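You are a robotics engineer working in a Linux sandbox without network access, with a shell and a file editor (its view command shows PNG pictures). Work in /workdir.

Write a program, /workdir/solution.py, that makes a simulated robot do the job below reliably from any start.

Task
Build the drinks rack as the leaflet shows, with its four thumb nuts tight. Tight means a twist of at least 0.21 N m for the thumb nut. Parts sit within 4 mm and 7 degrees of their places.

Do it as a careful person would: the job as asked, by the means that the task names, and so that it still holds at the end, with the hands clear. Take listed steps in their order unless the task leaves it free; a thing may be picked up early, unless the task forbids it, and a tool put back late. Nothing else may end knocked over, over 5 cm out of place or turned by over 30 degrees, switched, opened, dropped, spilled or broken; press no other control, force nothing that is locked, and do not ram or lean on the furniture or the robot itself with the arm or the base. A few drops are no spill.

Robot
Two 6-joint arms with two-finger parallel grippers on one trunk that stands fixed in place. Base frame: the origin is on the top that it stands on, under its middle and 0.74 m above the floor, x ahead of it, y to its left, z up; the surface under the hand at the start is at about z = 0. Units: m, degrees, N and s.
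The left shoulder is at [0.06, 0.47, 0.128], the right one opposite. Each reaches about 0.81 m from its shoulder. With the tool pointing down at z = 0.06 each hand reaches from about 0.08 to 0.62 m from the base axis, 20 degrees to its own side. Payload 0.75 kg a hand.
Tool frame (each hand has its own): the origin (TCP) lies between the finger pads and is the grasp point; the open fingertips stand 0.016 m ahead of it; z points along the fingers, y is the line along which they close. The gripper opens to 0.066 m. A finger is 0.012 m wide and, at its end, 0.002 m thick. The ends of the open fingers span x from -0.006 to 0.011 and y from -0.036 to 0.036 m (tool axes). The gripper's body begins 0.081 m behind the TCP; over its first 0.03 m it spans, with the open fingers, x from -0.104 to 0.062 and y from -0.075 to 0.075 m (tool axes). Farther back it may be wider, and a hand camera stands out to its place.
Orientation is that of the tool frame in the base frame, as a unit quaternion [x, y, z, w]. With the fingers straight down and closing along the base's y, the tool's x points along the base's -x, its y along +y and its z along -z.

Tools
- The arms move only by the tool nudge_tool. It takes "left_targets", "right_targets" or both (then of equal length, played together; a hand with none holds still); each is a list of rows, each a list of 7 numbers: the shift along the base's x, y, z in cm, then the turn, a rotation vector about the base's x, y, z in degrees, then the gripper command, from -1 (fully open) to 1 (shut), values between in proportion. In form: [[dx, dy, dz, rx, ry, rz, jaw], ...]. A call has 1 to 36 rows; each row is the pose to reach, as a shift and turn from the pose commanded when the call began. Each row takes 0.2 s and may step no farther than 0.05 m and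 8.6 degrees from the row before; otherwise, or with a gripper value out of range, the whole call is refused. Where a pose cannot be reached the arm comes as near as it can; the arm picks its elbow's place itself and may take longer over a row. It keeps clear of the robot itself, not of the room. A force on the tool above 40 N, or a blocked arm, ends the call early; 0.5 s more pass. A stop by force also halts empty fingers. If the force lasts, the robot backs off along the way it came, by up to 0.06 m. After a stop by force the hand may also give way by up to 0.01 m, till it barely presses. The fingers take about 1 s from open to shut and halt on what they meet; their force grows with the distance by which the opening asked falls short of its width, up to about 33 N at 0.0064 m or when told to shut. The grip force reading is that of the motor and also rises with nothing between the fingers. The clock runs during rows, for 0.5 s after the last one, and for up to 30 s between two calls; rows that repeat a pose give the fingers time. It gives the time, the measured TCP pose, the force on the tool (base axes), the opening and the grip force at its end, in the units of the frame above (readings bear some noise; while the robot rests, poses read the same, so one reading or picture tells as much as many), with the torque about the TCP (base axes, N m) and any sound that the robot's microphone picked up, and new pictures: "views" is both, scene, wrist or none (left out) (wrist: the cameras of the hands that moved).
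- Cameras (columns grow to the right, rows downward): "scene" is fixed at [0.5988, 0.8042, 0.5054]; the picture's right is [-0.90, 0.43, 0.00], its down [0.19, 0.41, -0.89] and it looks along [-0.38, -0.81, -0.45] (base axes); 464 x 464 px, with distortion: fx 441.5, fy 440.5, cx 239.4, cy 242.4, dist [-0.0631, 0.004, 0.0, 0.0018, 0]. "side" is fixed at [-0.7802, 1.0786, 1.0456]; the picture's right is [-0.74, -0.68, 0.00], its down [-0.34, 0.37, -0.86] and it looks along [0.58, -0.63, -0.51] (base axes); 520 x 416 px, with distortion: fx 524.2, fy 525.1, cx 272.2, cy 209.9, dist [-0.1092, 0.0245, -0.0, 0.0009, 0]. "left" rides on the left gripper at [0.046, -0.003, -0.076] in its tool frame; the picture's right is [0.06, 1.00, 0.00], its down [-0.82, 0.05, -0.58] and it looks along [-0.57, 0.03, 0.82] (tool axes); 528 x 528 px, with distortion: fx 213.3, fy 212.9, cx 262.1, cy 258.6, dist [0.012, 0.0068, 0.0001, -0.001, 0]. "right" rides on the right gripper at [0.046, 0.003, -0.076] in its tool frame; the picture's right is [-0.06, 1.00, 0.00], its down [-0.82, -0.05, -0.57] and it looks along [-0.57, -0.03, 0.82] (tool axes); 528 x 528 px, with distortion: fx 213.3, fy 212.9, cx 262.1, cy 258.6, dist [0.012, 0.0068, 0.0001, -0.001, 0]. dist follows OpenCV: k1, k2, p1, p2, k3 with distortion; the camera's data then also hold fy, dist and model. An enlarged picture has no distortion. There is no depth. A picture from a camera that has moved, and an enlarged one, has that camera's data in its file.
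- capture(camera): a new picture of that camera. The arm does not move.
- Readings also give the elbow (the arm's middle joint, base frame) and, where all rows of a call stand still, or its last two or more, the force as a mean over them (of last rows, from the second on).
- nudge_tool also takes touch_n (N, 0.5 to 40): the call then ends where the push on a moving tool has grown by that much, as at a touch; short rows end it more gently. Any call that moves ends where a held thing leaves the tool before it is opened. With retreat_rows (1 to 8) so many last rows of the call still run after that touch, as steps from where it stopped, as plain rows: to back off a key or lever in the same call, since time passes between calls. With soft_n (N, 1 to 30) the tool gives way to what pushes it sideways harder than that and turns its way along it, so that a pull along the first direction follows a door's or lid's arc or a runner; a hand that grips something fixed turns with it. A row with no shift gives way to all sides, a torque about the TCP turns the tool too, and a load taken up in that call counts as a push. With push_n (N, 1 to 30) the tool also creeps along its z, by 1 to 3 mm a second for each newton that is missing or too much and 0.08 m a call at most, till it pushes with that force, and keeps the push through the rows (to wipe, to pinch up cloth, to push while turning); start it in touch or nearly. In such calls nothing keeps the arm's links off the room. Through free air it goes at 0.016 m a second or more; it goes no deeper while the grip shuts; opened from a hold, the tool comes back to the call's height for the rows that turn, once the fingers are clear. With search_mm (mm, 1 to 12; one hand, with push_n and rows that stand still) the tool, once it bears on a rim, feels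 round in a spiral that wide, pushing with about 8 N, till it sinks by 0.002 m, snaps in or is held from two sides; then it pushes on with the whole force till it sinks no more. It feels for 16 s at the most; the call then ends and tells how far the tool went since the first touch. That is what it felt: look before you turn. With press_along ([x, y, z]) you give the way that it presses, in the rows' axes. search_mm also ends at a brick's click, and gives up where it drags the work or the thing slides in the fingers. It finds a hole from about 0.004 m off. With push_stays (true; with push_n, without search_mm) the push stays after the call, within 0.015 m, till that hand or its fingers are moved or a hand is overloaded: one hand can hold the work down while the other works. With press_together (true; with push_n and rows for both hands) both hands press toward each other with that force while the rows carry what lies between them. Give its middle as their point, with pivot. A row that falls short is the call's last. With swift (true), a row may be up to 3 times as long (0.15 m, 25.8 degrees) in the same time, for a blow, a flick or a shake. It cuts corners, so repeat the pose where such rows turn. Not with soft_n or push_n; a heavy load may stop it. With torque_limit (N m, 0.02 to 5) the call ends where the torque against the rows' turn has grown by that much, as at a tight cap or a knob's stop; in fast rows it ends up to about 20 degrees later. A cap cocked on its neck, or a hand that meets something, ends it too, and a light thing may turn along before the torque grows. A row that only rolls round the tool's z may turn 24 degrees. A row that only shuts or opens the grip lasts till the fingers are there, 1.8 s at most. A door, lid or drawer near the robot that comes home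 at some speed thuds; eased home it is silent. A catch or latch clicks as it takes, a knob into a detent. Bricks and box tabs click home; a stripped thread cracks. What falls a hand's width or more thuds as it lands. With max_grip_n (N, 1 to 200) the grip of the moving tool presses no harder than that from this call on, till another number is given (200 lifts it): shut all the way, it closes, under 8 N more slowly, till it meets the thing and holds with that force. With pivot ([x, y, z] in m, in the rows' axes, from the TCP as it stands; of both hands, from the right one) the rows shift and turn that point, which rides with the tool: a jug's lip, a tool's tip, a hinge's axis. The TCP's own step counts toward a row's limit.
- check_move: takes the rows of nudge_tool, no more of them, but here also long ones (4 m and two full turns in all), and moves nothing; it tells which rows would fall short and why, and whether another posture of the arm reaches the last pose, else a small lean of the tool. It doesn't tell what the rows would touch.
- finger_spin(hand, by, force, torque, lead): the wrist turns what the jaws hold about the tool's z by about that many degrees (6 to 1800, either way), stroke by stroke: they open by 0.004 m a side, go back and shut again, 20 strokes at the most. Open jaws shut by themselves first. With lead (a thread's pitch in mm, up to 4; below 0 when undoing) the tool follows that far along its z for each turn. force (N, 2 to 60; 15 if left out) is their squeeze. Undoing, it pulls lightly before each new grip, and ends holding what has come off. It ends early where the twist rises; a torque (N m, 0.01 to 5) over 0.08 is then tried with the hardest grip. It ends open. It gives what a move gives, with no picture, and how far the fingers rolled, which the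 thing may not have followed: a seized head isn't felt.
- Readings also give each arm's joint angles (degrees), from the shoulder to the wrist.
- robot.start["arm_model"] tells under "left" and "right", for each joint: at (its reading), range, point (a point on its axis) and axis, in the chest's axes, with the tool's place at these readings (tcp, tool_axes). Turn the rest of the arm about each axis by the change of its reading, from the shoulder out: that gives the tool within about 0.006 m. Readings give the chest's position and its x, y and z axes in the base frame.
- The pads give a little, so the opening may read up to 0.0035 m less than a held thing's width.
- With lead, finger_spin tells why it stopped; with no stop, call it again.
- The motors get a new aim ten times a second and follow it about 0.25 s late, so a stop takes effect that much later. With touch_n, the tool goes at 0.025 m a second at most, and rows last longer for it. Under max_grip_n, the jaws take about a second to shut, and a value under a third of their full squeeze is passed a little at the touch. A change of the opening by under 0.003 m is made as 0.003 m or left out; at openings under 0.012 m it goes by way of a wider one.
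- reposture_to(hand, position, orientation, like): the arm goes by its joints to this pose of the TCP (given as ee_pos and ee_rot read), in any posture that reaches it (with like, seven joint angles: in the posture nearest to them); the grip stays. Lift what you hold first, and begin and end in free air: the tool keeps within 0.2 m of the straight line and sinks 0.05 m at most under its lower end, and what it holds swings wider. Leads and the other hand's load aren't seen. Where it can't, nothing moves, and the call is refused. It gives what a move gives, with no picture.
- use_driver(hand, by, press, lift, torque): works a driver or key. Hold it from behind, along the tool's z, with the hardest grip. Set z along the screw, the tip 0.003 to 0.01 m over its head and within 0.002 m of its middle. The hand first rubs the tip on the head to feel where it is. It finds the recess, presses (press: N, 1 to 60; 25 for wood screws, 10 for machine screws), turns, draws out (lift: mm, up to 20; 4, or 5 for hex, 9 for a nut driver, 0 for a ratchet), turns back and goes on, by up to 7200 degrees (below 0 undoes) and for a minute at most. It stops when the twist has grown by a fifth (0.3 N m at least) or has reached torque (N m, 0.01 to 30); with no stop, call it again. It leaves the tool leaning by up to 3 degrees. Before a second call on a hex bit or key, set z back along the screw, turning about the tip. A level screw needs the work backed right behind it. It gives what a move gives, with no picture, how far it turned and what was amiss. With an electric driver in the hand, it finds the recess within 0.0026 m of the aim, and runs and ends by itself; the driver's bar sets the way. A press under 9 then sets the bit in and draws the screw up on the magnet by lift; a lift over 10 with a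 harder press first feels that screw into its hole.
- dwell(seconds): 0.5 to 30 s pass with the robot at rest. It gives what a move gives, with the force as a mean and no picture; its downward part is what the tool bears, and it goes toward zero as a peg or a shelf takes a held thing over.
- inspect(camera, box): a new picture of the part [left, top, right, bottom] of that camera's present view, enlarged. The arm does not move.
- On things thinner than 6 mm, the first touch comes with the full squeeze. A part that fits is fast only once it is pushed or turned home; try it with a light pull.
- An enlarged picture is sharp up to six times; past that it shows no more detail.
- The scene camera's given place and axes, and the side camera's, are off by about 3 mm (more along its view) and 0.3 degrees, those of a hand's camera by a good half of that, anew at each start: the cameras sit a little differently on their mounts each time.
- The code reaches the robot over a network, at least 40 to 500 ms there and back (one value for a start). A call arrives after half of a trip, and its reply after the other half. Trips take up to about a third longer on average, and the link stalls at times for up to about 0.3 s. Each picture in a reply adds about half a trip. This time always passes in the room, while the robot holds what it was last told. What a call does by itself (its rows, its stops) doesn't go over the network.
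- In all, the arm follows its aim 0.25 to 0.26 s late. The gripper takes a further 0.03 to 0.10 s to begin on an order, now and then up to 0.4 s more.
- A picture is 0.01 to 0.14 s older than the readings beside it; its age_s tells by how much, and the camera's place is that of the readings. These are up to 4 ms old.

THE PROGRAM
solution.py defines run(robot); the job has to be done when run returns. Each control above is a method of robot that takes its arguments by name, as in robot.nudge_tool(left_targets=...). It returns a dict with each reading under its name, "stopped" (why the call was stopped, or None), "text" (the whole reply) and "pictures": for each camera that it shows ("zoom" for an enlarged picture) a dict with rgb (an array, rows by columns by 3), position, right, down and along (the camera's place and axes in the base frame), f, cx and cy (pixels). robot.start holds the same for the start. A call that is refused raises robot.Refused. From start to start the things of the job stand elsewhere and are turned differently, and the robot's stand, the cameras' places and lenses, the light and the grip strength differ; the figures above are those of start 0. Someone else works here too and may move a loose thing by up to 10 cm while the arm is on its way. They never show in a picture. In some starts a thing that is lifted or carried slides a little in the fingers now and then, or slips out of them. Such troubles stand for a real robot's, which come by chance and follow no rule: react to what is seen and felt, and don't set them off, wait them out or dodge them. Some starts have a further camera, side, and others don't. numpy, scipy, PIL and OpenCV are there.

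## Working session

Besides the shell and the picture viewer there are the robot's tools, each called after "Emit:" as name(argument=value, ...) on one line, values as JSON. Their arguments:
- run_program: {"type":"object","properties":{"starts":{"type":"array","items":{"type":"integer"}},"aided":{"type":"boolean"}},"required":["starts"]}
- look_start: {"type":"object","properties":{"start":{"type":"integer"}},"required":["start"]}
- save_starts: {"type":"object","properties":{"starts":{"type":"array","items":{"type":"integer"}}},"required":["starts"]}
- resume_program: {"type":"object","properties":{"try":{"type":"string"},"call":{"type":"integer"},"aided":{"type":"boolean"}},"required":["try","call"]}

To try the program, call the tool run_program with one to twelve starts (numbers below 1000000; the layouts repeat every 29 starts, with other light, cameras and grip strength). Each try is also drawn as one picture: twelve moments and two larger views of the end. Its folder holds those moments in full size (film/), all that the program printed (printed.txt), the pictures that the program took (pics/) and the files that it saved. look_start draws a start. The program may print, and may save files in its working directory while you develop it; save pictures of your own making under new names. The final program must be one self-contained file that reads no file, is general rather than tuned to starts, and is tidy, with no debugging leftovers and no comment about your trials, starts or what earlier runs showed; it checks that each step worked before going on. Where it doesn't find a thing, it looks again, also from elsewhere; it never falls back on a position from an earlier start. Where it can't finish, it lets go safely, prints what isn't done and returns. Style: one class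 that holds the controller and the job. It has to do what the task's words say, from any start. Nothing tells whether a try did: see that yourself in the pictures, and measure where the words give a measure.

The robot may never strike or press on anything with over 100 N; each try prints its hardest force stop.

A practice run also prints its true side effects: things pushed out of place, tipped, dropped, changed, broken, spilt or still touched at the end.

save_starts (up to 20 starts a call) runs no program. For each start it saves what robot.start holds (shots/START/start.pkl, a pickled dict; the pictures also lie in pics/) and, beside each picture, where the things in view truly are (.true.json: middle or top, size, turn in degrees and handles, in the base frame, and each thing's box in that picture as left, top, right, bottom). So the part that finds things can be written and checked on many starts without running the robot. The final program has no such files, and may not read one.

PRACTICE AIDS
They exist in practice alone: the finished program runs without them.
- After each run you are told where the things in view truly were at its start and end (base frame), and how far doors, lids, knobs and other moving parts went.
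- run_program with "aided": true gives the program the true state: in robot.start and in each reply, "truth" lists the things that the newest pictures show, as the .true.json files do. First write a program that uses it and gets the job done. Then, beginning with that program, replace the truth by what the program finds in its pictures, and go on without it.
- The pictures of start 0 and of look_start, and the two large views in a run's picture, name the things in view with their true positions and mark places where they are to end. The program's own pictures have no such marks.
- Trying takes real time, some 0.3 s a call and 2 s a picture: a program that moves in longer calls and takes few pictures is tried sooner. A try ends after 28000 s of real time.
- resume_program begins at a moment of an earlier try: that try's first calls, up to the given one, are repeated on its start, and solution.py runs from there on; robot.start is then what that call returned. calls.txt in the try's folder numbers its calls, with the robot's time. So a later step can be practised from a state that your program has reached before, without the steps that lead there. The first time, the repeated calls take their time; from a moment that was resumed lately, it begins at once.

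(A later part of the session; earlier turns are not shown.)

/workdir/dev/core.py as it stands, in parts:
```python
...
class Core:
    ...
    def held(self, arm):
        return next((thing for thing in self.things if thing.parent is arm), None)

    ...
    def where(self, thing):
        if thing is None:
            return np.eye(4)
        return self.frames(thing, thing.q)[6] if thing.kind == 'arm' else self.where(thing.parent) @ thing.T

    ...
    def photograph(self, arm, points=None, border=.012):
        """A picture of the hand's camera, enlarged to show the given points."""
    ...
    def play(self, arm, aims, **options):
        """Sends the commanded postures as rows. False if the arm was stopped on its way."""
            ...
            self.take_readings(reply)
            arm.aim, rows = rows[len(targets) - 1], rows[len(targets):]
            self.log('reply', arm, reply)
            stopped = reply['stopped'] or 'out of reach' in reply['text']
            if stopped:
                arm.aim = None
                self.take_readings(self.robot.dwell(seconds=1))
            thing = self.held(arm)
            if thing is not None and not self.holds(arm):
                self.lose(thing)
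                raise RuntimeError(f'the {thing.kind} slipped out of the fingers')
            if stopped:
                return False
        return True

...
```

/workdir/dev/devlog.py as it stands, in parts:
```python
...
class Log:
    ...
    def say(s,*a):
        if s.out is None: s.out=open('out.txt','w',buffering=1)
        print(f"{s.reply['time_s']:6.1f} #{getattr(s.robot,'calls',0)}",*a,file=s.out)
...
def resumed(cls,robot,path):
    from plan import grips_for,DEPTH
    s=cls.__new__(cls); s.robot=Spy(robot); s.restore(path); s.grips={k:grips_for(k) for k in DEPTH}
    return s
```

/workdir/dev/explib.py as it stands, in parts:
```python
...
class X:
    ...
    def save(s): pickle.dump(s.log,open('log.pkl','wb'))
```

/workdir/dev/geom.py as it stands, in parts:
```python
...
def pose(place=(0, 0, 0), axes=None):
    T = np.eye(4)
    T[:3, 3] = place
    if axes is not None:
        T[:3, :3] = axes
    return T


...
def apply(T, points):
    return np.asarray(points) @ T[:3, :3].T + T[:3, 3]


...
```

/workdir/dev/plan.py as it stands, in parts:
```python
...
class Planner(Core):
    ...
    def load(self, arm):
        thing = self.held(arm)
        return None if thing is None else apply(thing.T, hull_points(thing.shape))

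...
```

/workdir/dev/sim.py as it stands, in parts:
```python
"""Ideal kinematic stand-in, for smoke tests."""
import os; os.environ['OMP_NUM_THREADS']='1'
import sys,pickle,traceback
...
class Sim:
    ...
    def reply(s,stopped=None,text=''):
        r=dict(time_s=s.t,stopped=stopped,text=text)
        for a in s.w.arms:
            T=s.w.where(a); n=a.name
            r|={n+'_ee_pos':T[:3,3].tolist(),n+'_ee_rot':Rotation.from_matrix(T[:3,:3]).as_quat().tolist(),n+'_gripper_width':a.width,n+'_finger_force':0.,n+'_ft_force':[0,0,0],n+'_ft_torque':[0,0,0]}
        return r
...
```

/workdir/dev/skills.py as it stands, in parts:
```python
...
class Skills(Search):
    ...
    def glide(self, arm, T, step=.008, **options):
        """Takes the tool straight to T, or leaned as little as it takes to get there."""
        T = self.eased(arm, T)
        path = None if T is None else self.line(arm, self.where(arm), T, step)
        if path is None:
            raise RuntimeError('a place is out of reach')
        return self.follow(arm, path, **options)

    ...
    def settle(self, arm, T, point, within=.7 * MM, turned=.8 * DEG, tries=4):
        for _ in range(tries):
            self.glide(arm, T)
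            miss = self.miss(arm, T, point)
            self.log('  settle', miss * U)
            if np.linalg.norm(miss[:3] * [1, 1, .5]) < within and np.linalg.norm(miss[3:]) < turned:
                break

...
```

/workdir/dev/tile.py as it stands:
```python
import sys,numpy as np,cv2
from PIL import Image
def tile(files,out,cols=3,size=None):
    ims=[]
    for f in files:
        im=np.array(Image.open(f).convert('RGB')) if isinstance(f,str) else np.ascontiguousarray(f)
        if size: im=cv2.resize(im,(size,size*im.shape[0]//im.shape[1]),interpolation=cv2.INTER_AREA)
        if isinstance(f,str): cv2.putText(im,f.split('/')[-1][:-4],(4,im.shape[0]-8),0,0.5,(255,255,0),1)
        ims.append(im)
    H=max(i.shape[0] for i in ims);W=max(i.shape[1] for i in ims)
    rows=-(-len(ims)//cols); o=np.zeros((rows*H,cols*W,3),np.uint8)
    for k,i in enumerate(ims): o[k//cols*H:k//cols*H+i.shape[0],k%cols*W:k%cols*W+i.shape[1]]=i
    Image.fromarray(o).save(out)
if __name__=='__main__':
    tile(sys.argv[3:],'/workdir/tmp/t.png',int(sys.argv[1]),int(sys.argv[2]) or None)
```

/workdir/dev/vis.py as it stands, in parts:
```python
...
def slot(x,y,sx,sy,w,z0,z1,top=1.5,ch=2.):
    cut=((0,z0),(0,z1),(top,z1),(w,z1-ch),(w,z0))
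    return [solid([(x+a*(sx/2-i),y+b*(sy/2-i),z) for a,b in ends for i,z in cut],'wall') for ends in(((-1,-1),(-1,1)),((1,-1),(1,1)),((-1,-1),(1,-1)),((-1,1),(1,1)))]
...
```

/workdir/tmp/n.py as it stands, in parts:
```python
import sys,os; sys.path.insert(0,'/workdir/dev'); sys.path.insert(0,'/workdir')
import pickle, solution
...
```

View /workdir/tmp/t.png

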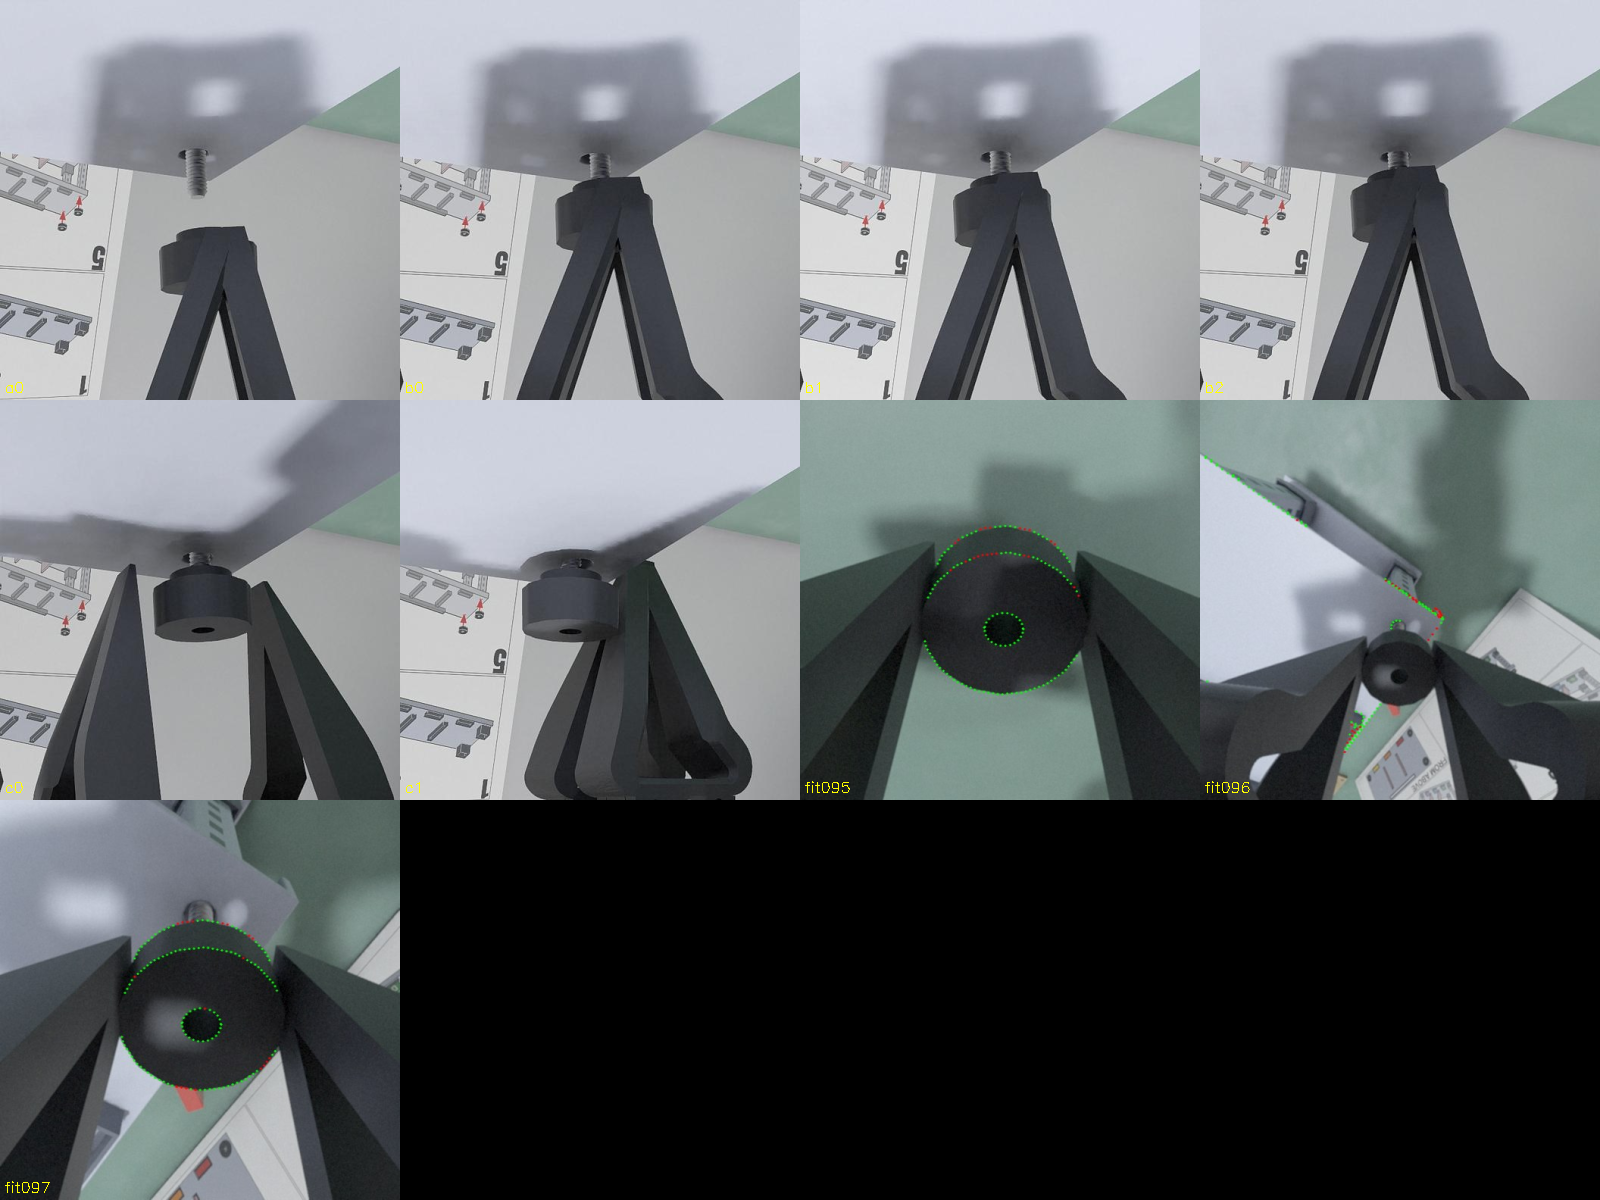

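```bash
cd /workdir; cat > solution.py <<'E'
import sys,os; os.environ['OMP_NUM_THREADS']='1'; sys.path.insert(0,'/workdir/dev')
from devlog import *
from job import *
import traceback
class X(Log,Job):
    def shot(s,name,arm,pts):
        v=s.photograph(arm,pts); Image.fromarray((255*(v.rgb/255.)**.7).astype(np.uint8)).save(name+'.jpg')
def run(robot):
    s=resumed(X,robot,'/workdir/runs/021_start3/state309.pkl')
    try:
        arm=s.left; o=s.right; thing=s.held(arm); slot=s.steps[10].slot; P=s.where(s.deck)@slot
        top=apply(P,np.array(list(product((-.015,.015),(-.015,.015),(0,.02)))))
        s.say('q',arm.q/DEG)
        now=s.where(arm); point=thing.T[:3,3].copy()
        def tool(h): 
            T=s.where(arm); return pose(P[:3,3]+h*UP-apply(T,point))@T
        def rep(w):
            T=s.where(arm); r=s.reply
            s.say(w,'off',(apply(T,point*[0,0,1])-P[:3,3])*1000,'roll',round(arm.q[5]/DEG,1),'lag',round((arm.aim[5]-arm.q[5])/DEG,2),'tz',round(float(np.dot(r['left_ft_torque'],T[:3,2])),3),r['left_ft_force'],r['left_gripper_width'],r['left_finger_force'])
        def roll(to):
            aim=arm.aim.copy(); aim[5]=to*DEG; s.play(arm,[aim])
        roll(-150); rep('start')
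        s.settle(arm,tool(.017),point); rep('hover')
        s.glide(arm,tool(.003),.002,free=False); rep('down'); s.shot('b0',o,top)
        tight=False
        for k in range(8):
            for a in range(-130,151,20):
                roll(a); rep(f'  s{k}')
                tz=abs(np.dot(s.reply['left_ft_torque'],s.where(arm)[:3,2]))
                if tz>.45: tight=True; break
            s.shot(f'c{k}',o,top)
            arm.opening=.040; s.play(arm,[arm.aim]*5); rep('open')
            if tight: break
            roll(-150); rep('back'); s.shot(f'd{k}',arm,top)
            arm.opening=0; s.play(arm,[arm.aim]*6); rep('shut')
    except Exception: s.say(traceback.format_exc()); s.save()
E
sed -i 's/            if thing is not None and not self.holds(arm):/            if thing is not None and arm.opening == 0 and not self.holds(arm):/' dev/core.py
```

```text
(no output)
```

Emit:
resume_program(try="021_start3", call=309)

```text
start 3: the program ran to its end; ended at 874 s after 175 calls; force stops 0; side effects: none; picture: runs/022_start3/film.png
truly, at the start (base frame, m): upper deck middle [0.304, 0.227, 0.015], turned -4.0 degrees; rack post middle [0.445, -0.303, 0.091], turned -90.0 degrees; bay divider middle [0.245, -0.312, 0.033], turned -90.0 degrees; rack post middle [0.445, -0.361, 0.091], turned -90.0 degrees; bay divider middle [0.245, -0.364, 0.033], turned -90.0 degrees; rack post middle [0.445, -0.419, 0.091], turned -90.0 degrees; bay divider middle [0.245, -0.416, 0.033], turned -90.0 degrees; rack post middle [0.445, -0.477, 0.091], turned -90.0 degrees; bay divider middle [0.245, -0.468, 0.033], turned -90.0 degrees; red bay tag middle [0.447, -0.065, 0.015], turned 143.0 degrees; orange bay tag middle [0.137, -0.15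, 0.015], turned -175.0 degrees; yellow bay tag middle [0.322, 0.353, 0.015], turned -46.0 degrees; green bay tag middle [0.141, 0.044, 0.015], turned -127.0 degrees; blue bay tag middle [0.431, -0.173, 0.015], turned -177.0 degrees; purple bay tag middle [0.114, -0.203, 0.015], turned -31.0 degrees; drinks sign middle [0.355, -0.39, 0.038], turned -90.0 degrees
truly, at the end (base frame, m): upper deck middle [0.31, -0.066, 0.169], turned -90.0 degrees; rack post middle [0.254, -0.21, 0.101], turned 0.0 degrees; bay divider middle [0.245, -0.312, 0.033], turned -90.0 degrees; rack post middle [0.366, -0.21, 0.101], turned -90.0 degrees; bay divider middle [0.245, -0.364, 0.033], turned -90.0 degrees; rack post middle [0.366, 0.08, 0.101], turned 0.0 degrees; bay divider middle [0.312, -0.108, 0.043], turned -90.0 degrees; rack post middle [0.254, 0.08, 0.101], turned 0.0 degrees; bay divider middle [0.312, -0.022, 0.043], turned -90.0 degrees; red bay tag middle [0.447, -0.065, 0.015], turned 143.0 degrees; orange bay tag middle [0.137, -0.15, 0.015], turned -175.0 degrees; yellow bay tag middle [0.322, 0.353, 0.015], turned -46.0 degrees; blue bay tag middle [0.247, -0.065, 0.033], turned -90.0 degrees; purple bay tag middle [0.247, -0.151, 0.033], turned -90.0 degrees; drinks sign middle [0.355, -0.39, 0.038], turned -90.0 degrees; thumb nut middle [0.233, 0.454, 0.008], turned -94.0 degrees
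```

```bash
cd /workdir; cat runs/022_start3/out.txt | cut -c8-150 | awk '/ s[0-9] /{n++; if(n%3!=0 && NR<lim) next} {print}' lim=$(($(wc -l < runs/022_start3/out.txt)-12)); cd runs/022_start3; python3 ../../dev/tile.py 5 320 b?.jpg c?.jpg d?.jpg
```

```text
#0 q [-50.67  30.29 -40.94  -2.28 103.46   7.17]
#1 start off [-3.62  1.46 22.9 ] roll -149.5 lag -0.51 tz 0.02 [-1.4, 2.2, -1.3] 0.026 32.5
#2   settle [ 1.28 -0.89 -2.53 -0.06  0.07 -0.18]
#3   settle [-0.8   1.   -1.87  0.55  0.28  0.15]
#4   settle [-0.6  -0.59  3.69 -0.31 -0.02 -0.15]
#5   settle [ 0.85 -1.89 -0.08 -0.3  -0.19 -0.18]
#5 hover off [ 1.39 -3.46 16.92] roll -149.2 lag -0.42 tz 0.07 [0.6, 0.2, 0.9] 0.026 33.0
#6 down off [ 1.37 -2.02  7.59] roll -149.0 lag 0.08 tz -0.06 [3.8, -4.9, 1.9] 0.026 33.1
#10   s0 off [ 1.46 -1.58  6.55] roll -90.7 lag 0.69 tz -0.04 [3.8, -5.5, 1.7] 0.026 33.1
#13   s0 off [ 0.78 -0.53  6.75] roll -30.7 lag 0.65 tz -0.03 [3.0, -4.8, 0.9] 0.026 32.5
#16   s0 off [0.65 0.06 7.83] roll 29.4 lag 0.58 tz -0.03 [0.7, -1.7, 0.3] 0.026 33.1
#19   s0 off [1.6  0.02 9.06] roll 89.7 lag 0.35 tz -0.03 [3.3, -4.3, 1.3] 0.026 33.0
#22   s0 off [0.78 0.55 9.85] roll 149.7 lag 0.34 tz -0.03 [1.4, -2.5, -0.9] 0.026 33.3
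#24 open off [ 0.99  1.1  10.25] roll 149.9 lag 0.09 tz -0.04 [-1.8, 0.2, -1.4] 0.04 0.0
#26 back off [1.22 0.63 8.27] roll -149.7 lag -0.32 tz -0.01 [1.7, -1.6, 0.0] 0.04 0.0
#28 shut off [0.9  0.51 8.79] roll -149.7 lag -0.25 tz 0.001 [0.9, -1.4, -0.2] 0.0261 32.5
#31   s1 off [0.26 0.65 8.86] roll -90.5 lag 0.49 tz -0.081 [0.1, -1.2, 0.0] 0.0261 33.3
#34   s1 off [ 0.52  0.62 10.5 ] roll -30.4 lag 0.45 tz -0.06 [-2.7, 3.7, 0.0] 0.0261 33.0
#37   s1 off [-0.31  0.32 10.13] roll 29.6 lag 0.41 tz -0.051 [-2.3, 1.8, -0.4] 0.0261 33.0
#40   s1 off [-0.97  0.75  9.59] roll 89.4 lag 0.63 tz -0.062 [0.3, -0.5, 0.0] 0.0261 32.8
#43   s1 off [-0.76  1.54  9.38] roll 149.7 lag 0.33 tz -0.031 [-3.3, 4.2, -0.3] 0.0261 33.1
#45 open off [ 0.9  -0.32 10.  ] roll 149.7 lag 0.34 tz -0.071 [1.7, -2.7, 0.8] 0.04 0.2
#47 back off [ 0.82  0.84 10.5 ] roll -149.6 lag -0.38 tz 0.091 [-0.2, 0.2, -0.5] 0.04 0.1
#49 shut off [ 0.79  0.72 10.69] roll -149.8 lag -0.24 tz 0.07 [-0.1, -0.9, 0.8] 0.0261 32.9
#52   s2 off [ 0.65  0.76 10.52] roll -90.7 lag 0.69 tz -0.091 [0.1, 0.7, 0.2] 0.0261 32.9
#55   s2 off [ 0.11  0.24 10.61] roll -30.6 lag 0.56 tz -0.043 [-2.1, 1.1, -0.4] 0.0261 33.5
#58   s2 off [-1.09  0.26 10.55] roll 29.3 lag 0.7 tz -0.083 [-1.1, 0.3, -0.9] 0.0261 33.0
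#61   s2 off [-1.06  0.89 10.7 ] roll 89.3 lag 0.68 tz -0.091 [-3.2, 2.0, 0.3] 0.0261 32.9
#64   s2 off [ 0.87  0.33 10.08] roll 149.5 lag 0.53 tz -0.079 [0.8, -1.3, -0.1] 0.0261 33.1
#66 open off [ 1.65  0.28 10.12] roll 149.9 lag 0.14 tz -0.021 [1.3, -2.3, 1.0] 0.0401 0.0
#68 back off [ 1.08  0.72 11.48] roll -149.7 lag -0.33 tz 0.07 [-0.5, 0.3, -0.2] 0.0401 0.0
#70 shut off [ 1.08  0.62 11.58] roll -150.0 lag -0.0 tz 0.03 [0.5, -0.4, 0.6] 0.0261 32.8
#73   s3 off [ 1.17  0.47 11.44] roll -90.6 lag 0.56 tz -0.1 [-1.7, 2.0, -0.9] 0.0261 33.7
#76   s3 off [ 0.45 -0.15 11.28] roll -30.6 lag 0.56 tz -0.12 [-1.7, 1.6, -0.3] 0.0261 32.9
#79   s3 off [-0.61 -0.24 11.14] roll 29.5 lag 0.46 tz -0.103 [-1.9, 1.6, -0.7] 0.0261 32.8
#82   s3 off [-0.93  0.42 11.12] roll 89.7 lag 0.31 tz -0.063 [-0.1, -0.3, 0.9] 0.026 33.1
#85   s3 off [ 1.05  0.21 10.63] roll 149.3 lag 0.68 tz -0.07 [1.0, -0.8, 0.3] 0.026 32.7
#87 open off [ 1.05  0.31 10.83] roll 149.7 lag 0.33 tz -0.049 [0.3, -0.8, -0.9] 0.04 0.1
#89 back off [ 0.84  0.41 11.72] roll -149.7 lag -0.34 tz 0.06 [0.1, 0.3, -0.1] 0.04 0.0
#91 shut off [ 0.71  0.74 11.9 ] roll -150.1 lag 0.05 tz 0.069 [-2.8, 2.5, -0.6] 0.026 32.3
#94   s4 off [ 0.78  0.67 11.64] roll -90.7 lag 0.69 tz -0.1 [-1.4, 1.3, 0.3] 0.026 32.6
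#97   s4 off [ 0.4   0.35 11.6 ] roll -30.5 lag 0.54 tz -0.081 [-1.3, 1.9, 0.5] 0.026 32.7
#100   s4 off [-1.    0.26 11.45] roll 29.3 lag 0.7 tz -0.065 [-1.8, 1.4, -0.3] 0.026 32.9
#103   s4 off [-0.99  0.83 11.44] roll 89.4 lag 0.57 tz -0.072 [-2.8, 2.4, -0.3] 0.026 33.3
#106   s4 off [ 0.91  0.42 11.3 ] roll 149.3 lag 0.66 tz -0.1 [-0.5, 0.4, -0.5] 0.026 33.1
#108 open off [ 0.95  0.41 11.43] roll 149.6 lag 0.45 tz -0.009 [0.3, -0.4, -0.6] 0.04 0.0
#110 back off [1.12 1.5  9.79] roll -149.7 lag -0.35 tz 0.031 [-1.0, 1.7, -1.9] 0.04 0.0
#112 shut off [ 0.8   1.47 10.08] roll -150.0 lag -0.03 tz 0.05 [-1.3, 2.0, -0.5] 0.0262 33.4
#115   s5 off [1.02 1.13 9.9 ] roll -90.8 lag 0.77 tz -0.061 [1.8, -1.7, -0.1] 0.0262 33.2
#118   s5 off [ 0.58  0.7  10.28] roll -30.7 lag 0.74 tz -0.089 [-3.5, 1.9, 0.6] 0.0262 32.9
#121   s5 off [-0.33  0.3  10.12] roll 29.4 lag 0.63 tz -0.051 [-3.4, 1.4, 0.2] 0.0262 32.5
#124   s5 off [-1.29  1.18 10.08] roll 89.2 lag 0.78 tz -0.081 [-3.8, 3.9, 0.2] 0.0261 32.4
#127   s5 off [0.69 1.17 9.88] roll 149.2 lag 0.75 tz -0.1 [-2.4, 2.1, -0.1] 0.0261 33.1
#129 open off [ 0.7   1.44 10.78] roll 149.5 lag 0.55 tz -0.0 [-0.1, 0.3, -0.8] 0.0401 0.1
#131 back off [ 1.09  0.72 10.58] roll -149.7 lag -0.34 tz 0.05 [-0.8, 1.2, -1.0] 0.0401 0.0
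#133 shut off [ 2.   -0.04 10.76] roll -150.0 lag -0.0 tz 0.06 [3.7, -3.3, 2.7] 0.0261 33.2
#136   s6 off [ 1.02  0.59 10.61] roll -90.7 lag 0.69 tz -0.069 [-1.5, 2.3, 0.2] 0.0261 33.1
#139   s6 off [ 0.8  -0.36 10.4 ] roll -30.8 lag 0.8 tz -0.08 [-1.2, 1.1, -0.2] 0.0261 33.3
#142   s6 off [-0.43  0.75 10.51] roll 29.0 lag 0.96 tz -0.082 [-1.2, 0.8, 0.7] 0.026 33.0
#145   s6 off [-0.25  1.3  10.19] roll 89.4 lag 0.61 tz -0.042 [0.0, -0.3, -0.2] 0.026 33.0
#148   s6 off [ 1.66  0.31 10.03] roll 149.0 lag 0.97 tz -0.09 [1.9, -3.0, 1.6] 0.026 32.7
#150 open off [ 0.98  0.77 10.17] roll 149.5 lag 0.52 tz -0.03 [0.5, -0.3, -0.8] 0.04 0.0
#152 back off [ 0.86  1.6  10.55] roll -150.0 lag -0.04 tz 0.04 [0.3, 1.0, -1.5] 0.04 0.1
#154 shut off [ 1.74  0.87 10.51] roll -150.3 lag 0.3 tz -0.059 [-2.1, 2.1, -0.3] 0.0261 33.0
#157   s7 off [ 1.88  0.47 10.54] roll -90.6 lag 0.6 tz -0.051 [-1.1, 0.4, -0.1] 0.026 32.5
#160   s7 off [ 0.47  0.56 10.38] roll -30.7 lag 0.74 tz -0.061 [-2.2, 1.1, -0.1] 0.026 32.8
#163   s7 off [-0.46  0.9  10.46] roll 29.2 lag 0.79 tz -0.032 [-2.5, 0.9, 0.2] 0.026 33.1
#166   s7 off [-0.75  1.4  10.5 ] roll 89.2 lag 0.75 tz -0.051 [-2.3, 1.6, 0.4] 0.026 33.0
#168   s7 off [-0.51  1.97 10.61] roll 129.2 lag 0.84 tz -0.09 [-4.8, 4.6, -1.4] 0.026 33.0
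#169   s7 off [ 0.45  1.28 10.55] roll 149.1 lag 0.86 tz -0.05 [-1.0, 1.8, 0.7] 0.026 33.1
#171 open off [ 1.23  1.4  10.7 ] roll 149.5 lag 0.49 tz -0.06 [-0.4, -0.7, -0.2] 0.04 0.0
#173 back off [ 2.01  0.37 11.06] roll -150.0 lag -0.03 tz 0.059 [-0.3, -0.2, -0.1] 0.04 0.0
#175 Traceback (most recent call last):
"solution.py", line 35, in run
.opening=0; s.play(arm,[arm.aim]*6); rep('shut')
            ~~~~~~^^^^^^^^^^^^^^^^^
"/workdir/dev/core.py", line 281, in play
se RuntimeError(f'the {thing.kind} slipped out of the fingers')
Error: the nut slipped out of the fingers

#175 SAVED 484
```

View /workdir/tmp/t.png

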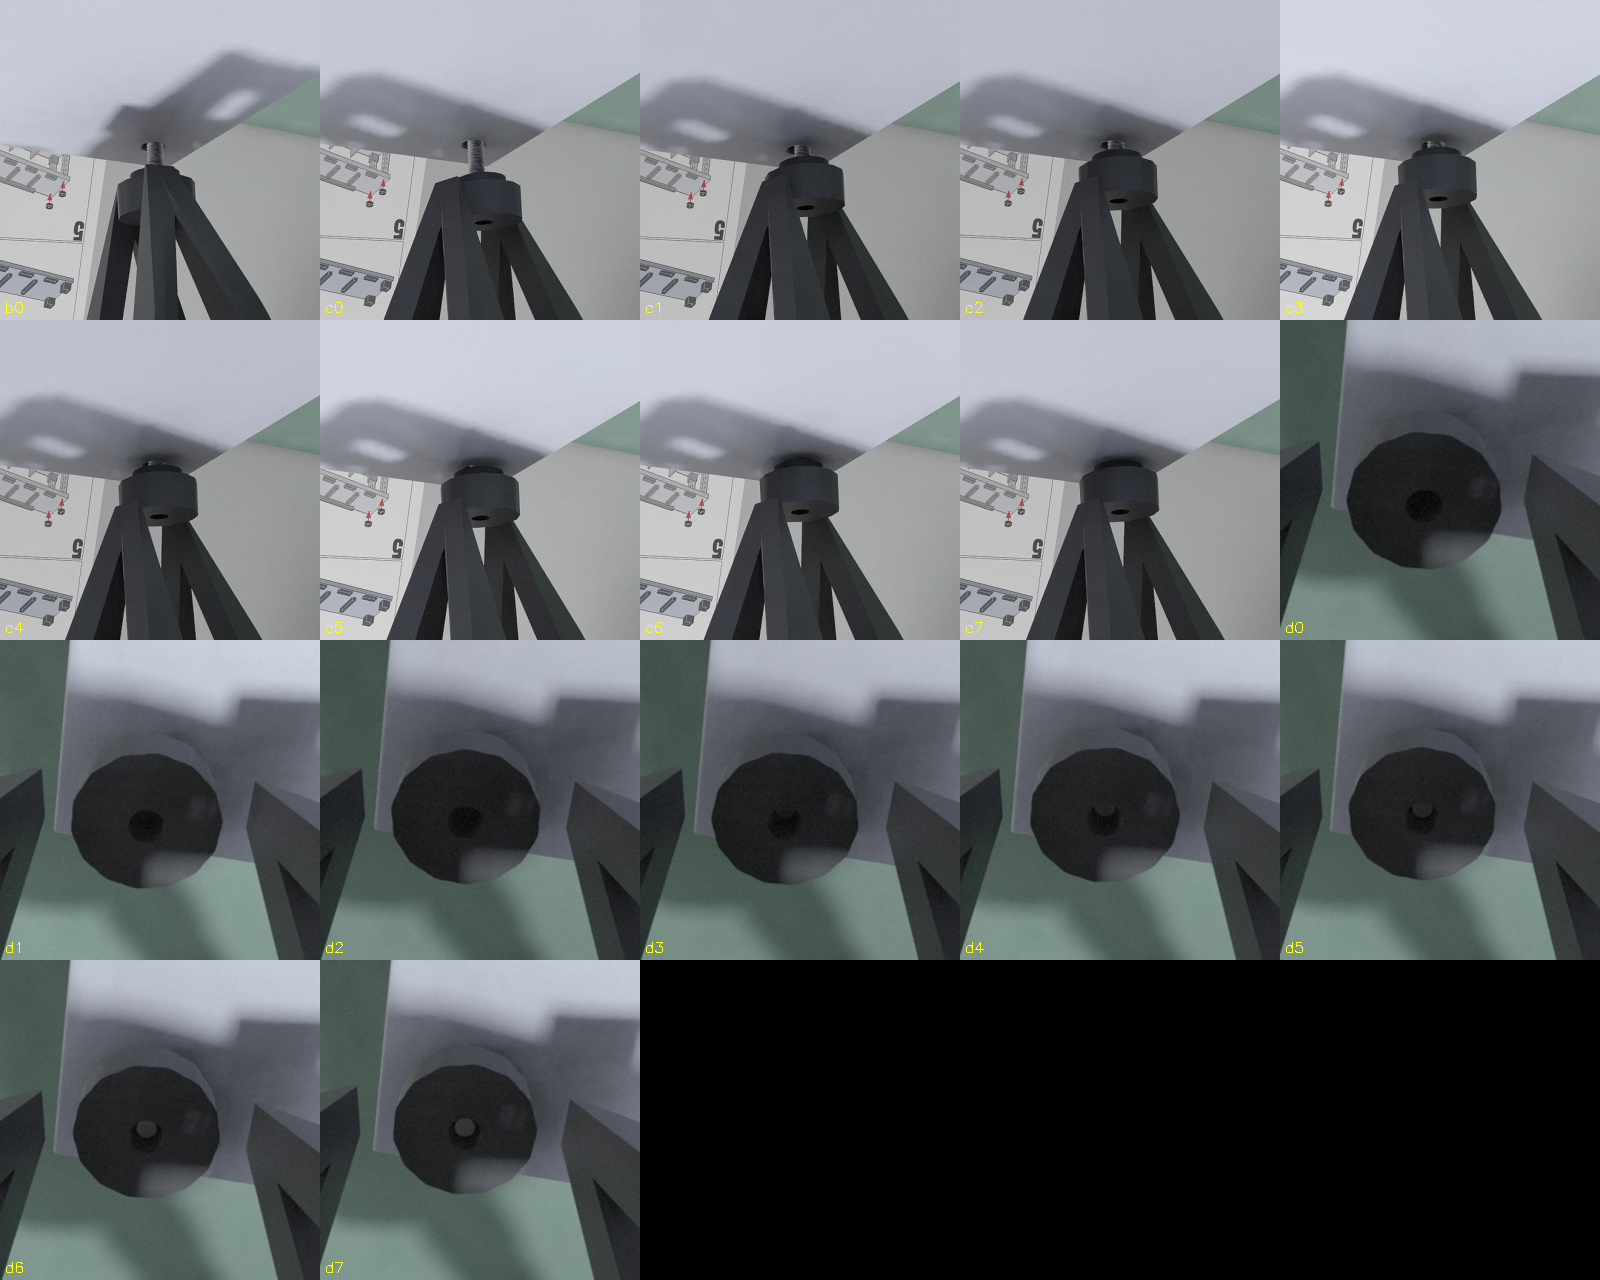

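```bash
cd /workdir; cat > solution.py <<'E'
import sys,os; os.environ['OMP_NUM_THREADS']='1'; sys.path.insert(0,'/workdir/dev')
from devlog import *
from job import *
import traceback
class X(Log,Job):
    def shot(s,name,arm,pts):
        v=s.photograph(arm,pts); Image.fromarray((255*(v.rgb/255.)**.7).astype(np.uint8)).save(name+'.jpg')
def run(robot):
    s=resumed(X,robot,'/workdir/runs/022_start3/state484.pkl')
    try:
        arm=s.left; o=s.right; slot=s.steps[10].slot; P=s.where(s.deck)@slot
        top=apply(P,np.array(list(product((-.015,.015),(-.015,.015),(0,.02)))))
        point=np.array([0,0,.019])
        def tool(h): 
            T=s.where(arm); return pose(P[:3,3]+h*UP-apply(T,point))@T
        def rep(w):
            T=s.where(arm); r=s.reply
            s.say(w,'off',(apply(T,point*[0,0,1])-P[:3,3])*1000,'roll',round(arm.q[5]/DEG,1),'lag',round((arm.aim[5]-arm.q[5])/DEG,2),'tz',round(float(np.dot(r['left_ft_torque'],T[:3,2])),3),r['left_ft_force'],r['left_gripper_width'],r['left_finger_force'],r.get('sound'),round(time.time()%1000,1))
        def roll(to,**k):
            aim=arm.aim.copy(); aim[5]=to*DEG; return s.play(arm,[aim],**k)
        arm.opening=.040; s.play(arm,[arm.aim]*6); rep('open')
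        s.settle(arm,tool(.0015),point,within=1*MM); rep('down'); s.shot('b0',o,top)
        arm.opening=0; s.play(arm,[arm.aim]*6); rep('shut'); s.save()
        for a in range(-140,151,6):
            roll(a); rep(f'  s')
            tz=abs(np.dot(s.reply['left_ft_torque'],s.where(arm)[:3,2]))
            if tz>1.0: break
        s.shot('c0',o,top); s.say(s.reply['text'])
        arm.opening=.040; s.play(arm,[arm.aim]*6); rep('open')
    except Exception: s.say(traceback.format_exc()); s.save()
E
```

```text
(no output)
```

Emit:
resume_program(try="022_start3", call=484)

```text
start 3: the program ran to its end; ended at 912 s after 31 calls; force stops 0; side effects: rack nut2 is still touched; picture: runs/023_start3/film.png
truly, at the start (base frame, m): upper deck middle [0.304, 0.227, 0.015], turned -4.0 degrees; rack post middle [0.445, -0.303, 0.091], turned -90.0 degrees; bay divider middle [0.245, -0.312, 0.033], turned -90.0 degrees; rack post middle [0.445, -0.361, 0.091], turned -90.0 degrees; bay divider middle [0.245, -0.364, 0.033], turned -90.0 degrees; rack post middle [0.445, -0.419, 0.091], turned -90.0 degrees; bay divider middle [0.245, -0.416, 0.033], turned -90.0 degrees; rack post middle [0.445, -0.477, 0.091], turned -90.0 degrees; bay divider middle [0.245, -0.468, 0.033], turned -90.0 degrees; red bay tag middle [0.447, -0.065, 0.015], turned 143.0 degrees; orange bay tag middle [0.137, -0.15, 0.015], turned -175.0 degrees; yellow bay tag middle [0.322, 0.353, 0.015], turned -46.0 degrees; green bay tag middle [0.141, 0.044, 0.015], turned -127.0 degrees; blue bay tag middle [0.431, -0.173, 0.015], turned -177.0 degrees; purple bay tag middle [0.114, -0.203, 0.015], turned -31.0 degrees; drinks sign middle [0.355, -0.39, 0.038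], turned -90.0 degrees
truly, at the end (base frame, m): upper deck middle [0.316, -0.069, 0.171], turned -91.0 degrees; rack post middle [0.255, -0.21, 0.101], turned -1.0 degrees; bay divider middle [0.245, -0.312, 0.033], turned -90.0 degrees; rack post middle [0.367, -0.213, 0.101], turned -91.0 degrees; bay divider middle [0.245, -0.364, 0.033], turned -90.0 degrees; rack post middle [0.374, 0.077, 0.103], turned -3.0 degrees; bay divider middle [0.314, -0.109, 0.043], turned -91.0 degrees; rack post middle [0.261, 0.079, 0.101], turned -1.0 degrees; bay divider middle [0.316, -0.024, 0.043], turned -91.0 degrees; red bay tag middle [0.447, -0.065, 0.015], turned 143.0 degrees; orange bay tag middle [0.137, -0.15, 0.015], turned -175.0 degrees; yellow bay tag middle [0.322, 0.353, 0.015], turned -46.0 degrees; green bay tag middle [0.252, 0.021, 0.033], turned -91.0 degrees; blue bay tag middle [0.25, -0.065, 0.033], turned -91.0 degrees; purple bay tag middle [0.248, -0.151, 0.033], turned -91.0 degrees; drinks sign middle [0.355, -0.39, 0.038], turned -90.0 degrees
```

```bash
cd /workdir; cat runs/023_start3/out.txt | grep -vE "^(left|right)_(ee|joint|elbow)|^right_|^chest" | cut -c1-150
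```

```text
 876.9 #1 open off [ 0.    0.84 13.05] roll -150.1 lag 0.11 tz 0.029 [-2.0, 2.7, -0.9] 0.04 0.0 None 924.9
 878.3 #2   settle [ 1.19 -0.1   4.67 -0.38 -0.44  0.41]
 879.4 #3   settle [ 0.98 -0.86 -1.31 -0.23 -0.11  0.05]
 880.4 #4   settle [ 0.7  -0.09  0.6   0.02 -0.17 -0.02]
 880.4 #4 down off [ 0.7  -0.09  2.1 ] roll -150.1 lag 0.15 tz 0.05 [0.6, -0.4, -1.7] 0.04 0.0 None 926.4
 883.4 #6 shut off [0.4  0.52 4.5 ] roll -150.1 lag 0.14 tz 0.041 [0.0, 0.3, -0.1] 0.0262 33.5 None 931.2
 883.4 #6 SAVED 490
 884.7 #7   s off [ 0.35 -0.02  4.44] roll -140.6 lag 0.63 tz -0.101 [3.4, -2.9, 0.2] 0.0262 33.0 None 933.2
 885.7 #8   s off [0.24 0.32 4.53] roll -134.8 lag 0.8 tz -0.093 [1.5, -2.1, 0.2] 0.0262 33.0 None 934.7
 887.0 #9   s off [0.39 0.05 4.57] roll -128.6 lag 0.61 tz -0.062 [1.4, -1.7, -0.6] 0.0261 32.5 None 936.5
 888.0 #10   s off [0.16 0.32 4.74] roll -122.8 lag 0.84 tz -0.091 [0.1, 0.6, -0.2] 0.0261 32.8 None 938.0
 889.0 #11   s off [0.17 0.28 4.95] roll -117.1 lag 1.13 tz -0.131 [2.1, -1.8, -0.4] 0.0261 32.8 None 939.7
 890.3 #12   s off [0.15 0.17 5.04] roll -110.8 lag 0.8 tz -0.101 [2.3, -2.3, -0.7] 0.0261 33.0 None 941.5
 891.5 #13   s off [-0.1   0.39  5.87] roll -104.9 lag 0.86 tz -0.1 [-1.4, 0.8, -0.3] 0.0261 33.8 None 943.2
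 892.6 #14   s off [-0.34  0.14  5.95] roll -98.6 lag 0.63 tz -0.098 [2.4, -1.3, -0.6] 0.0261 32.9 None 944.9
 893.6 #15   s off [-0.33  0.15  5.96] roll -92.9 lag 0.93 tz -0.152 [1.0, 0.1, -0.4] 0.0261 32.7 None 946.4
 894.7 #16   s off [-0.42  0.15  5.96] roll -87.1 lag 1.11 tz -0.217 [2.2, -2.5, -0.1] 0.0261 32.7 None 947.8
 895.8 #17   s off [-0.49  0.15  6.02] roll -81.1 lag 1.08 tz -0.321 [1.7, -1.8, -0.6] 0.0261 32.6 None 949.5
 896.9 #18   s off [-0.34  0.02  6.05] roll -75.5 lag 1.53 tz -0.42 [-0.5, 0.0, -1.1] 0.0261 32.6 None 950.8
 897.9 #19   s off [-0.15 -0.08  6.15] roll -69.6 lag 1.59 tz -0.451 [0.5, -1.6, 0.3] 0.0262 33.0 None 952.2
 899.0 #20   s off [-0.38 -0.21  6.23] roll -63.7 lag 1.67 tz -0.521 [-2.4, 1.3, -0.8] 0.0263 33.0 None 953.8
 900.0 #21   s off [-0.86 -0.58  6.25] roll -57.6 lag 1.57 tz -0.449 [1.3, -2.4, 0.0] 0.0265 32.6 None 955.4
 901.1 #22   s off [-2.14 -0.47  6.1 ] roll -51.2 lag 1.2 tz -0.191 [-1.6, 1.8, 0.4] 0.0264 32.9 None 956.9
 902.2 #23   s off [-1.81 -0.06  6.22] roll -45.3 lag 1.32 tz -0.26 [0.5, -0.1, 1.0] 0.0259 32.4 None 958.4
 903.3 #24   s off [-2.21  0.14  6.11] roll -39.4 lag 1.36 tz -0.431 [1.1, 0.1, 2.0] 0.0259 32.4 None 959.7
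 904.3 #25   s off [-2.79  1.66  6.1 ] roll -33.0 lag 1.02 tz -0.041 [-0.7, 3.8, -0.2] 0.0246 33.4 None 961.1
 905.5 #26   s off [-2.85  3.05  6.15] roll -27.1 lag 1.09 tz -0.119 [-0.3, 1.6, 1.5] 0.0235 33.1 None 962.7
 906.5 #27   s off [-2.44  3.78  6.05] roll -21.0 lag 0.99 tz -0.141 [-2.4, 5.2, -0.2] 0.0226 32.5 None 964.2
 907.5 #28   s off [-1.61  5.83  6.54] roll -14.8 lag 0.79 tz -0.011 [-3.5, 7.5, 0.1] 0.0197 32.8 None 965.9
 908.6 #29   s off [-0.19  7.31  6.94] roll -8.9 lag 0.9 tz -0.1 [-2.3, 6.5, 0.9] 0.0181 33.1 None 967.7
 910.2 #30   REPLY left stopped in row 1 (left hand): the held thing left the tool; the commanded pose is now the measured one ['stopped in row 1 (lef
 912.0 #31 Traceback (most recent call last):
  File "solution.py", line 25, in run
    roll(a); rep(f'  s')
             ~~~^^^^^^^^
  File "solution.py", line 18, in rep
    s.say(w,'off',(apply(T,point*[0,0,1])-P[:3,3])*1000,'roll',round(arm.q[5]/DEG,1),'lag',round((arm.aim[5]-arm.q[5])/DEG,2),'tz',round(float(np.dot(
                                                                                                  ~~~~~~~^^^
TypeError: 'NoneType' object is not subscriptable

 912.0 #31 SAVED 515
```

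```bash
cd /workdir; for k in 0 3 9; do echo == $k; grep -E "PLAN|entered|seated" -B1 runs/018_start$k/out.txt | grep -E "PLAN|entered|settle" | cut -c8-110 | awk '/PLAN/{printf "\n%s %s %s %s:",$3,$4,$5,$6;next}{ $1=""; printf "%s |",$0}' | sed 's/settle/S/g; s/entered/E/g; s/\] \[[^]]*\]/]/g' | cut -c1-520; echo; done; python3 - <<'E'
import sys,os; sys.path.insert(0,'/workdir/dev'); sys.path.insert(0,'/workdir')
import pickle
from devlog import *
for f in ('018_start3/state290','018_start0/state229'):
    d=pickle.load(open(f'/workdir/runs/{f}.pkl','rb'))
    for st in d['steps'][5:9]:
        t=st.thing; print(apply(t.T,(0,0,.166))*1000-st.slot[:3,3]*1000, t.T[:3,3]*1000-st.slot[:3,3]*1000)
    for a in d['arms']: print(a.trail.T/DEG, a.errors[:6]/DEG)
E
```

```text
== 0

green right tilt 0: S [ 0.25 -0.08 -0.72 -0.11 0.14 -0. ] | E [-0.07 0.75 2.58 0.14 -0.09 0.09] |
blue right tilt 0: S [-0.08 -0.15 -0.24 -0.26 0.22 0.14] | E [ 0.31 0.47 1.83 0.09 0.08 -0.09] |
purple right tilt 0: S [ 0.04 0.1 0.95 -0.17 0.09 0.33] | E [ 0.7 0.74 2.13 0.12 -0.11 -0.21] |
divider right tilt 0: S [-0.17 0.16 -0.24 -0.05 0.06 -0.06] | E [ 0.53 0.73 7.22 0.29 -0.05 -0.09] |
divider right tilt 0: S [-0.21 0.42 0.08 0.13 -0.04 -0.07] | E [ 1.25 0.19 6.1 0.14 -0.37 -0.08] |
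post right tilt 40: S [-0.03 -0.38 -0.8 -0.21 0.25 0.13] | E [ 0.49 0.56 21.14 0.16 -0. 0.02] |
post right tilt 20: S [ 0.42 0.07 0.67 -0.15 -0.19 0.01] | E [ 0.43 -0.74 20.63 -0.24 0.1 -0.13] |
post right tilt 0: S [-0.44 0.13 -0.91 -0.09 0.09 0.05] | E [-0.29 -0.3 19.88 -0.07 0.09 -0.17] |
post right tilt 0: S [-0.03 -0.18 0.31 -0.18 0. 0.02] | E [ 0.02 0.01 20.89 -0.16 0.03 0.06] |
deck left tilt 30: S [-0.15 -0.15 0. 0.01 0.05 0.03] | E [-0.54 -0.93 17.74 -0.86 -0.26 -0.21] | S [-0.47 0.13 -0.48 0.24 0.12 0.08] | E [ 0.53 -0.02 18.02 -0.59 -0.55 -0.27] | S [ 1.22 0.46 -0.59 0.24 -0.18 0.23] | E [ 1.5 0.45 17.78 -0.41 -0.59 0.05] | S [ 0.24 0.17 0.1 -0.07 -0. 0.17] | E [ 1.01 -0.5 17.34 -0.51 -0.78 -0.3 ] |

== 3

green right tilt 0: S [ 0.27 -0.77 -0.64 -0.28 0.04 -0.03] | E [-0.16 2.27 5.53 0.45 0.12 -0.12] | S [ 0.02 0.16 -0.9 0.05 -0.07 0.15] | E [-0.69 1.69 1.68 0.22 0.09 -0.34] |
blue right tilt 0: S [ 0.04 -0.15 -0.22 -0.08 0.15 0.11] | E [-0.04 0.48 1.77 0.24 -0.18 0.11] |
purple right tilt 0: S [ 0.55 -0.01 0.25 -0.1 0.13 -0.08] | E [ 0.11 1.59 1.54 -0.02 -0.11 -0.24] |
divider right tilt 0: S [ 0.09 0.2 0.42 -0.02 -0.11 0.02] | E [ 1.04 0.65 6.13 -0.14 0.12 0.13] |
divider right tilt 0: S [-0.36 0.59 0.18 -0.23 0.08 0.07] | E [-0.32 -0.38 4.6 0.22 -0.04 -0.05] |
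post right tilt 30: S [ 1.21 1.16 2.96 0.51 -0.31 -0.33] | E [-0.21 0.54 22.52 0.09 -0.14 -0.04] |
post right tilt 20: S [ 0.39 0.28 -0.32 0.04 -0.23 0.32] | E [-0.13 0.34 21.58 0.04 0.14 0.05] |
post right tilt 0: S [ 0.52 -0.14 0.47 -0. 0.03 -0.13] | E [ 1.26 0.81 21.66 0.11 -0.09 -0.02] |
post right tilt 0: S [ 0.39 -0.5 -0.54 -0.08 -0.03 -0.09] | E [-0.83 0.38 21.75 0.16 0.04 0.15] |
deck left tilt 30: S [ 0.01 0.41 0.68 -0.13 0.04 0.01] | E [ 0.44 -1.07 13.25 -0.3 -0.19 0.14] | S [-0.55 -0.97 3.98 -0.51 0.01 -0.03] | E [-0.84 -0.17 8.74 -0.27 0.04 -0.22] |

== 9

green left tilt 0: S [-1.02 1.66 -1.3 0.3 0.29 0.03] | E [ 0.23 -0.23 2.07 -0.12 -0.25 -0.22] |
blue right tilt 20: S [ 0.03 -0.54 -0.7 -0.11 0.18 -0.23] | E [ 0.05 1.02 1.78 0.14 0.03 -0.07] |
purple right tilt 0: S [ 1.16 0.05 -0.3 -0.09 -0.02 -0.16] | E [0.28 1.84 1.91 0.23 0.1 0.26] |
divider right tilt 10: S [-0.89 1.25 1.57 0.04 -0.04 0. ] | E [-0.64 1.98 12.18 0.56 -0.52 0.21] | S [-1.99 1.99 -1.01 0.17 0.21 0.03] | E [-0.04 2.86 13.41 0.64 -0.16 -0.01] | S [ 0.34 1.45 0.11 0.26 -0.24 0.14] | E [-0.58 1.2 7.6 0.53 -0.13 -0.1 ] |
divider right tilt 0: S [-0.46 -0.15 -0.08 -0.01 0.13 -0.37] | E [-2.85 -0.26 5.89 -0.26 0.45 0.25] |
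post right tilt 50:

[  0.32   0.92 165.72] [ 0.2   0.07 -0.28]
[ -0.05   0.65 165.71] [-0.44  0.11 -0.28]
[ -0.13   0.02 165.93] [-0.11  0.02 -0.07]
[ -0.04   0.03 165.99] [-0.18  0.17 -0.01]
[[-0.04 -0.42 -1.03  0.23 -0.2  -0.1 ]
 [ 0.26  0.19  0.35  0.16  0.06  0.3 ]
 [ 0.    0.1   0.    0.    0.    0.  ]
 [ 0.   -0.24 -0.19 -0.49 -0.06  0.  ]] [-0.61 -0.06 -0.48  2.39 -2.35  2.41]
[[ 0.05 -0.57 -0.42 -0.02 -0.09  0.09]
 [ 0.27  0.11  0.5   0.09  0.13  0.2 ]
 [ 0.    0.08  0.    0.    0.    0.  ]
 [ 0.   -0.15  0.01 -0.82 -0.26  0.  ]] [-0.21  0.34 -0.06  0.19 -0.82  0.49]
[  0.3    0.7  166.12] [-0.21  0.09  0.12]
[  0.71   0.82 166.15] [0.01 0.02 0.16]
[  0.47  -0.15 166.23] [0.09 0.04 0.23]
[  0.27   0.05 166.03] [-0.4  -0.27  0.03]
[[ 0.02 -0.65 -0.42 -0.   -0.17  0.03]
 [ 0.32  0.14  0.4   0.1   0.08  0.31]
 [ 0.    0.07  0.    0.    0.    0.  ]
 [ 0.   -0.1  -0.    0.28  0.19  0.  ]] [ 0.14 -0.34 -0.22  0.71  2.03  3.13]
[[ 0.18 -0.65 -0.56 -0.21 -0.04 -0.02]
 [ 0.25  0.29  0.38  0.08  0.08  0.22]
 [ 0.    0.06  0.    0.    0.    0.  ]
 [ 0.   -0.14 -0.   -0.68 -0.64  0.  ]] [ 1.08 -0.21 -0.32 -3.36  0.55 -1.76]
```

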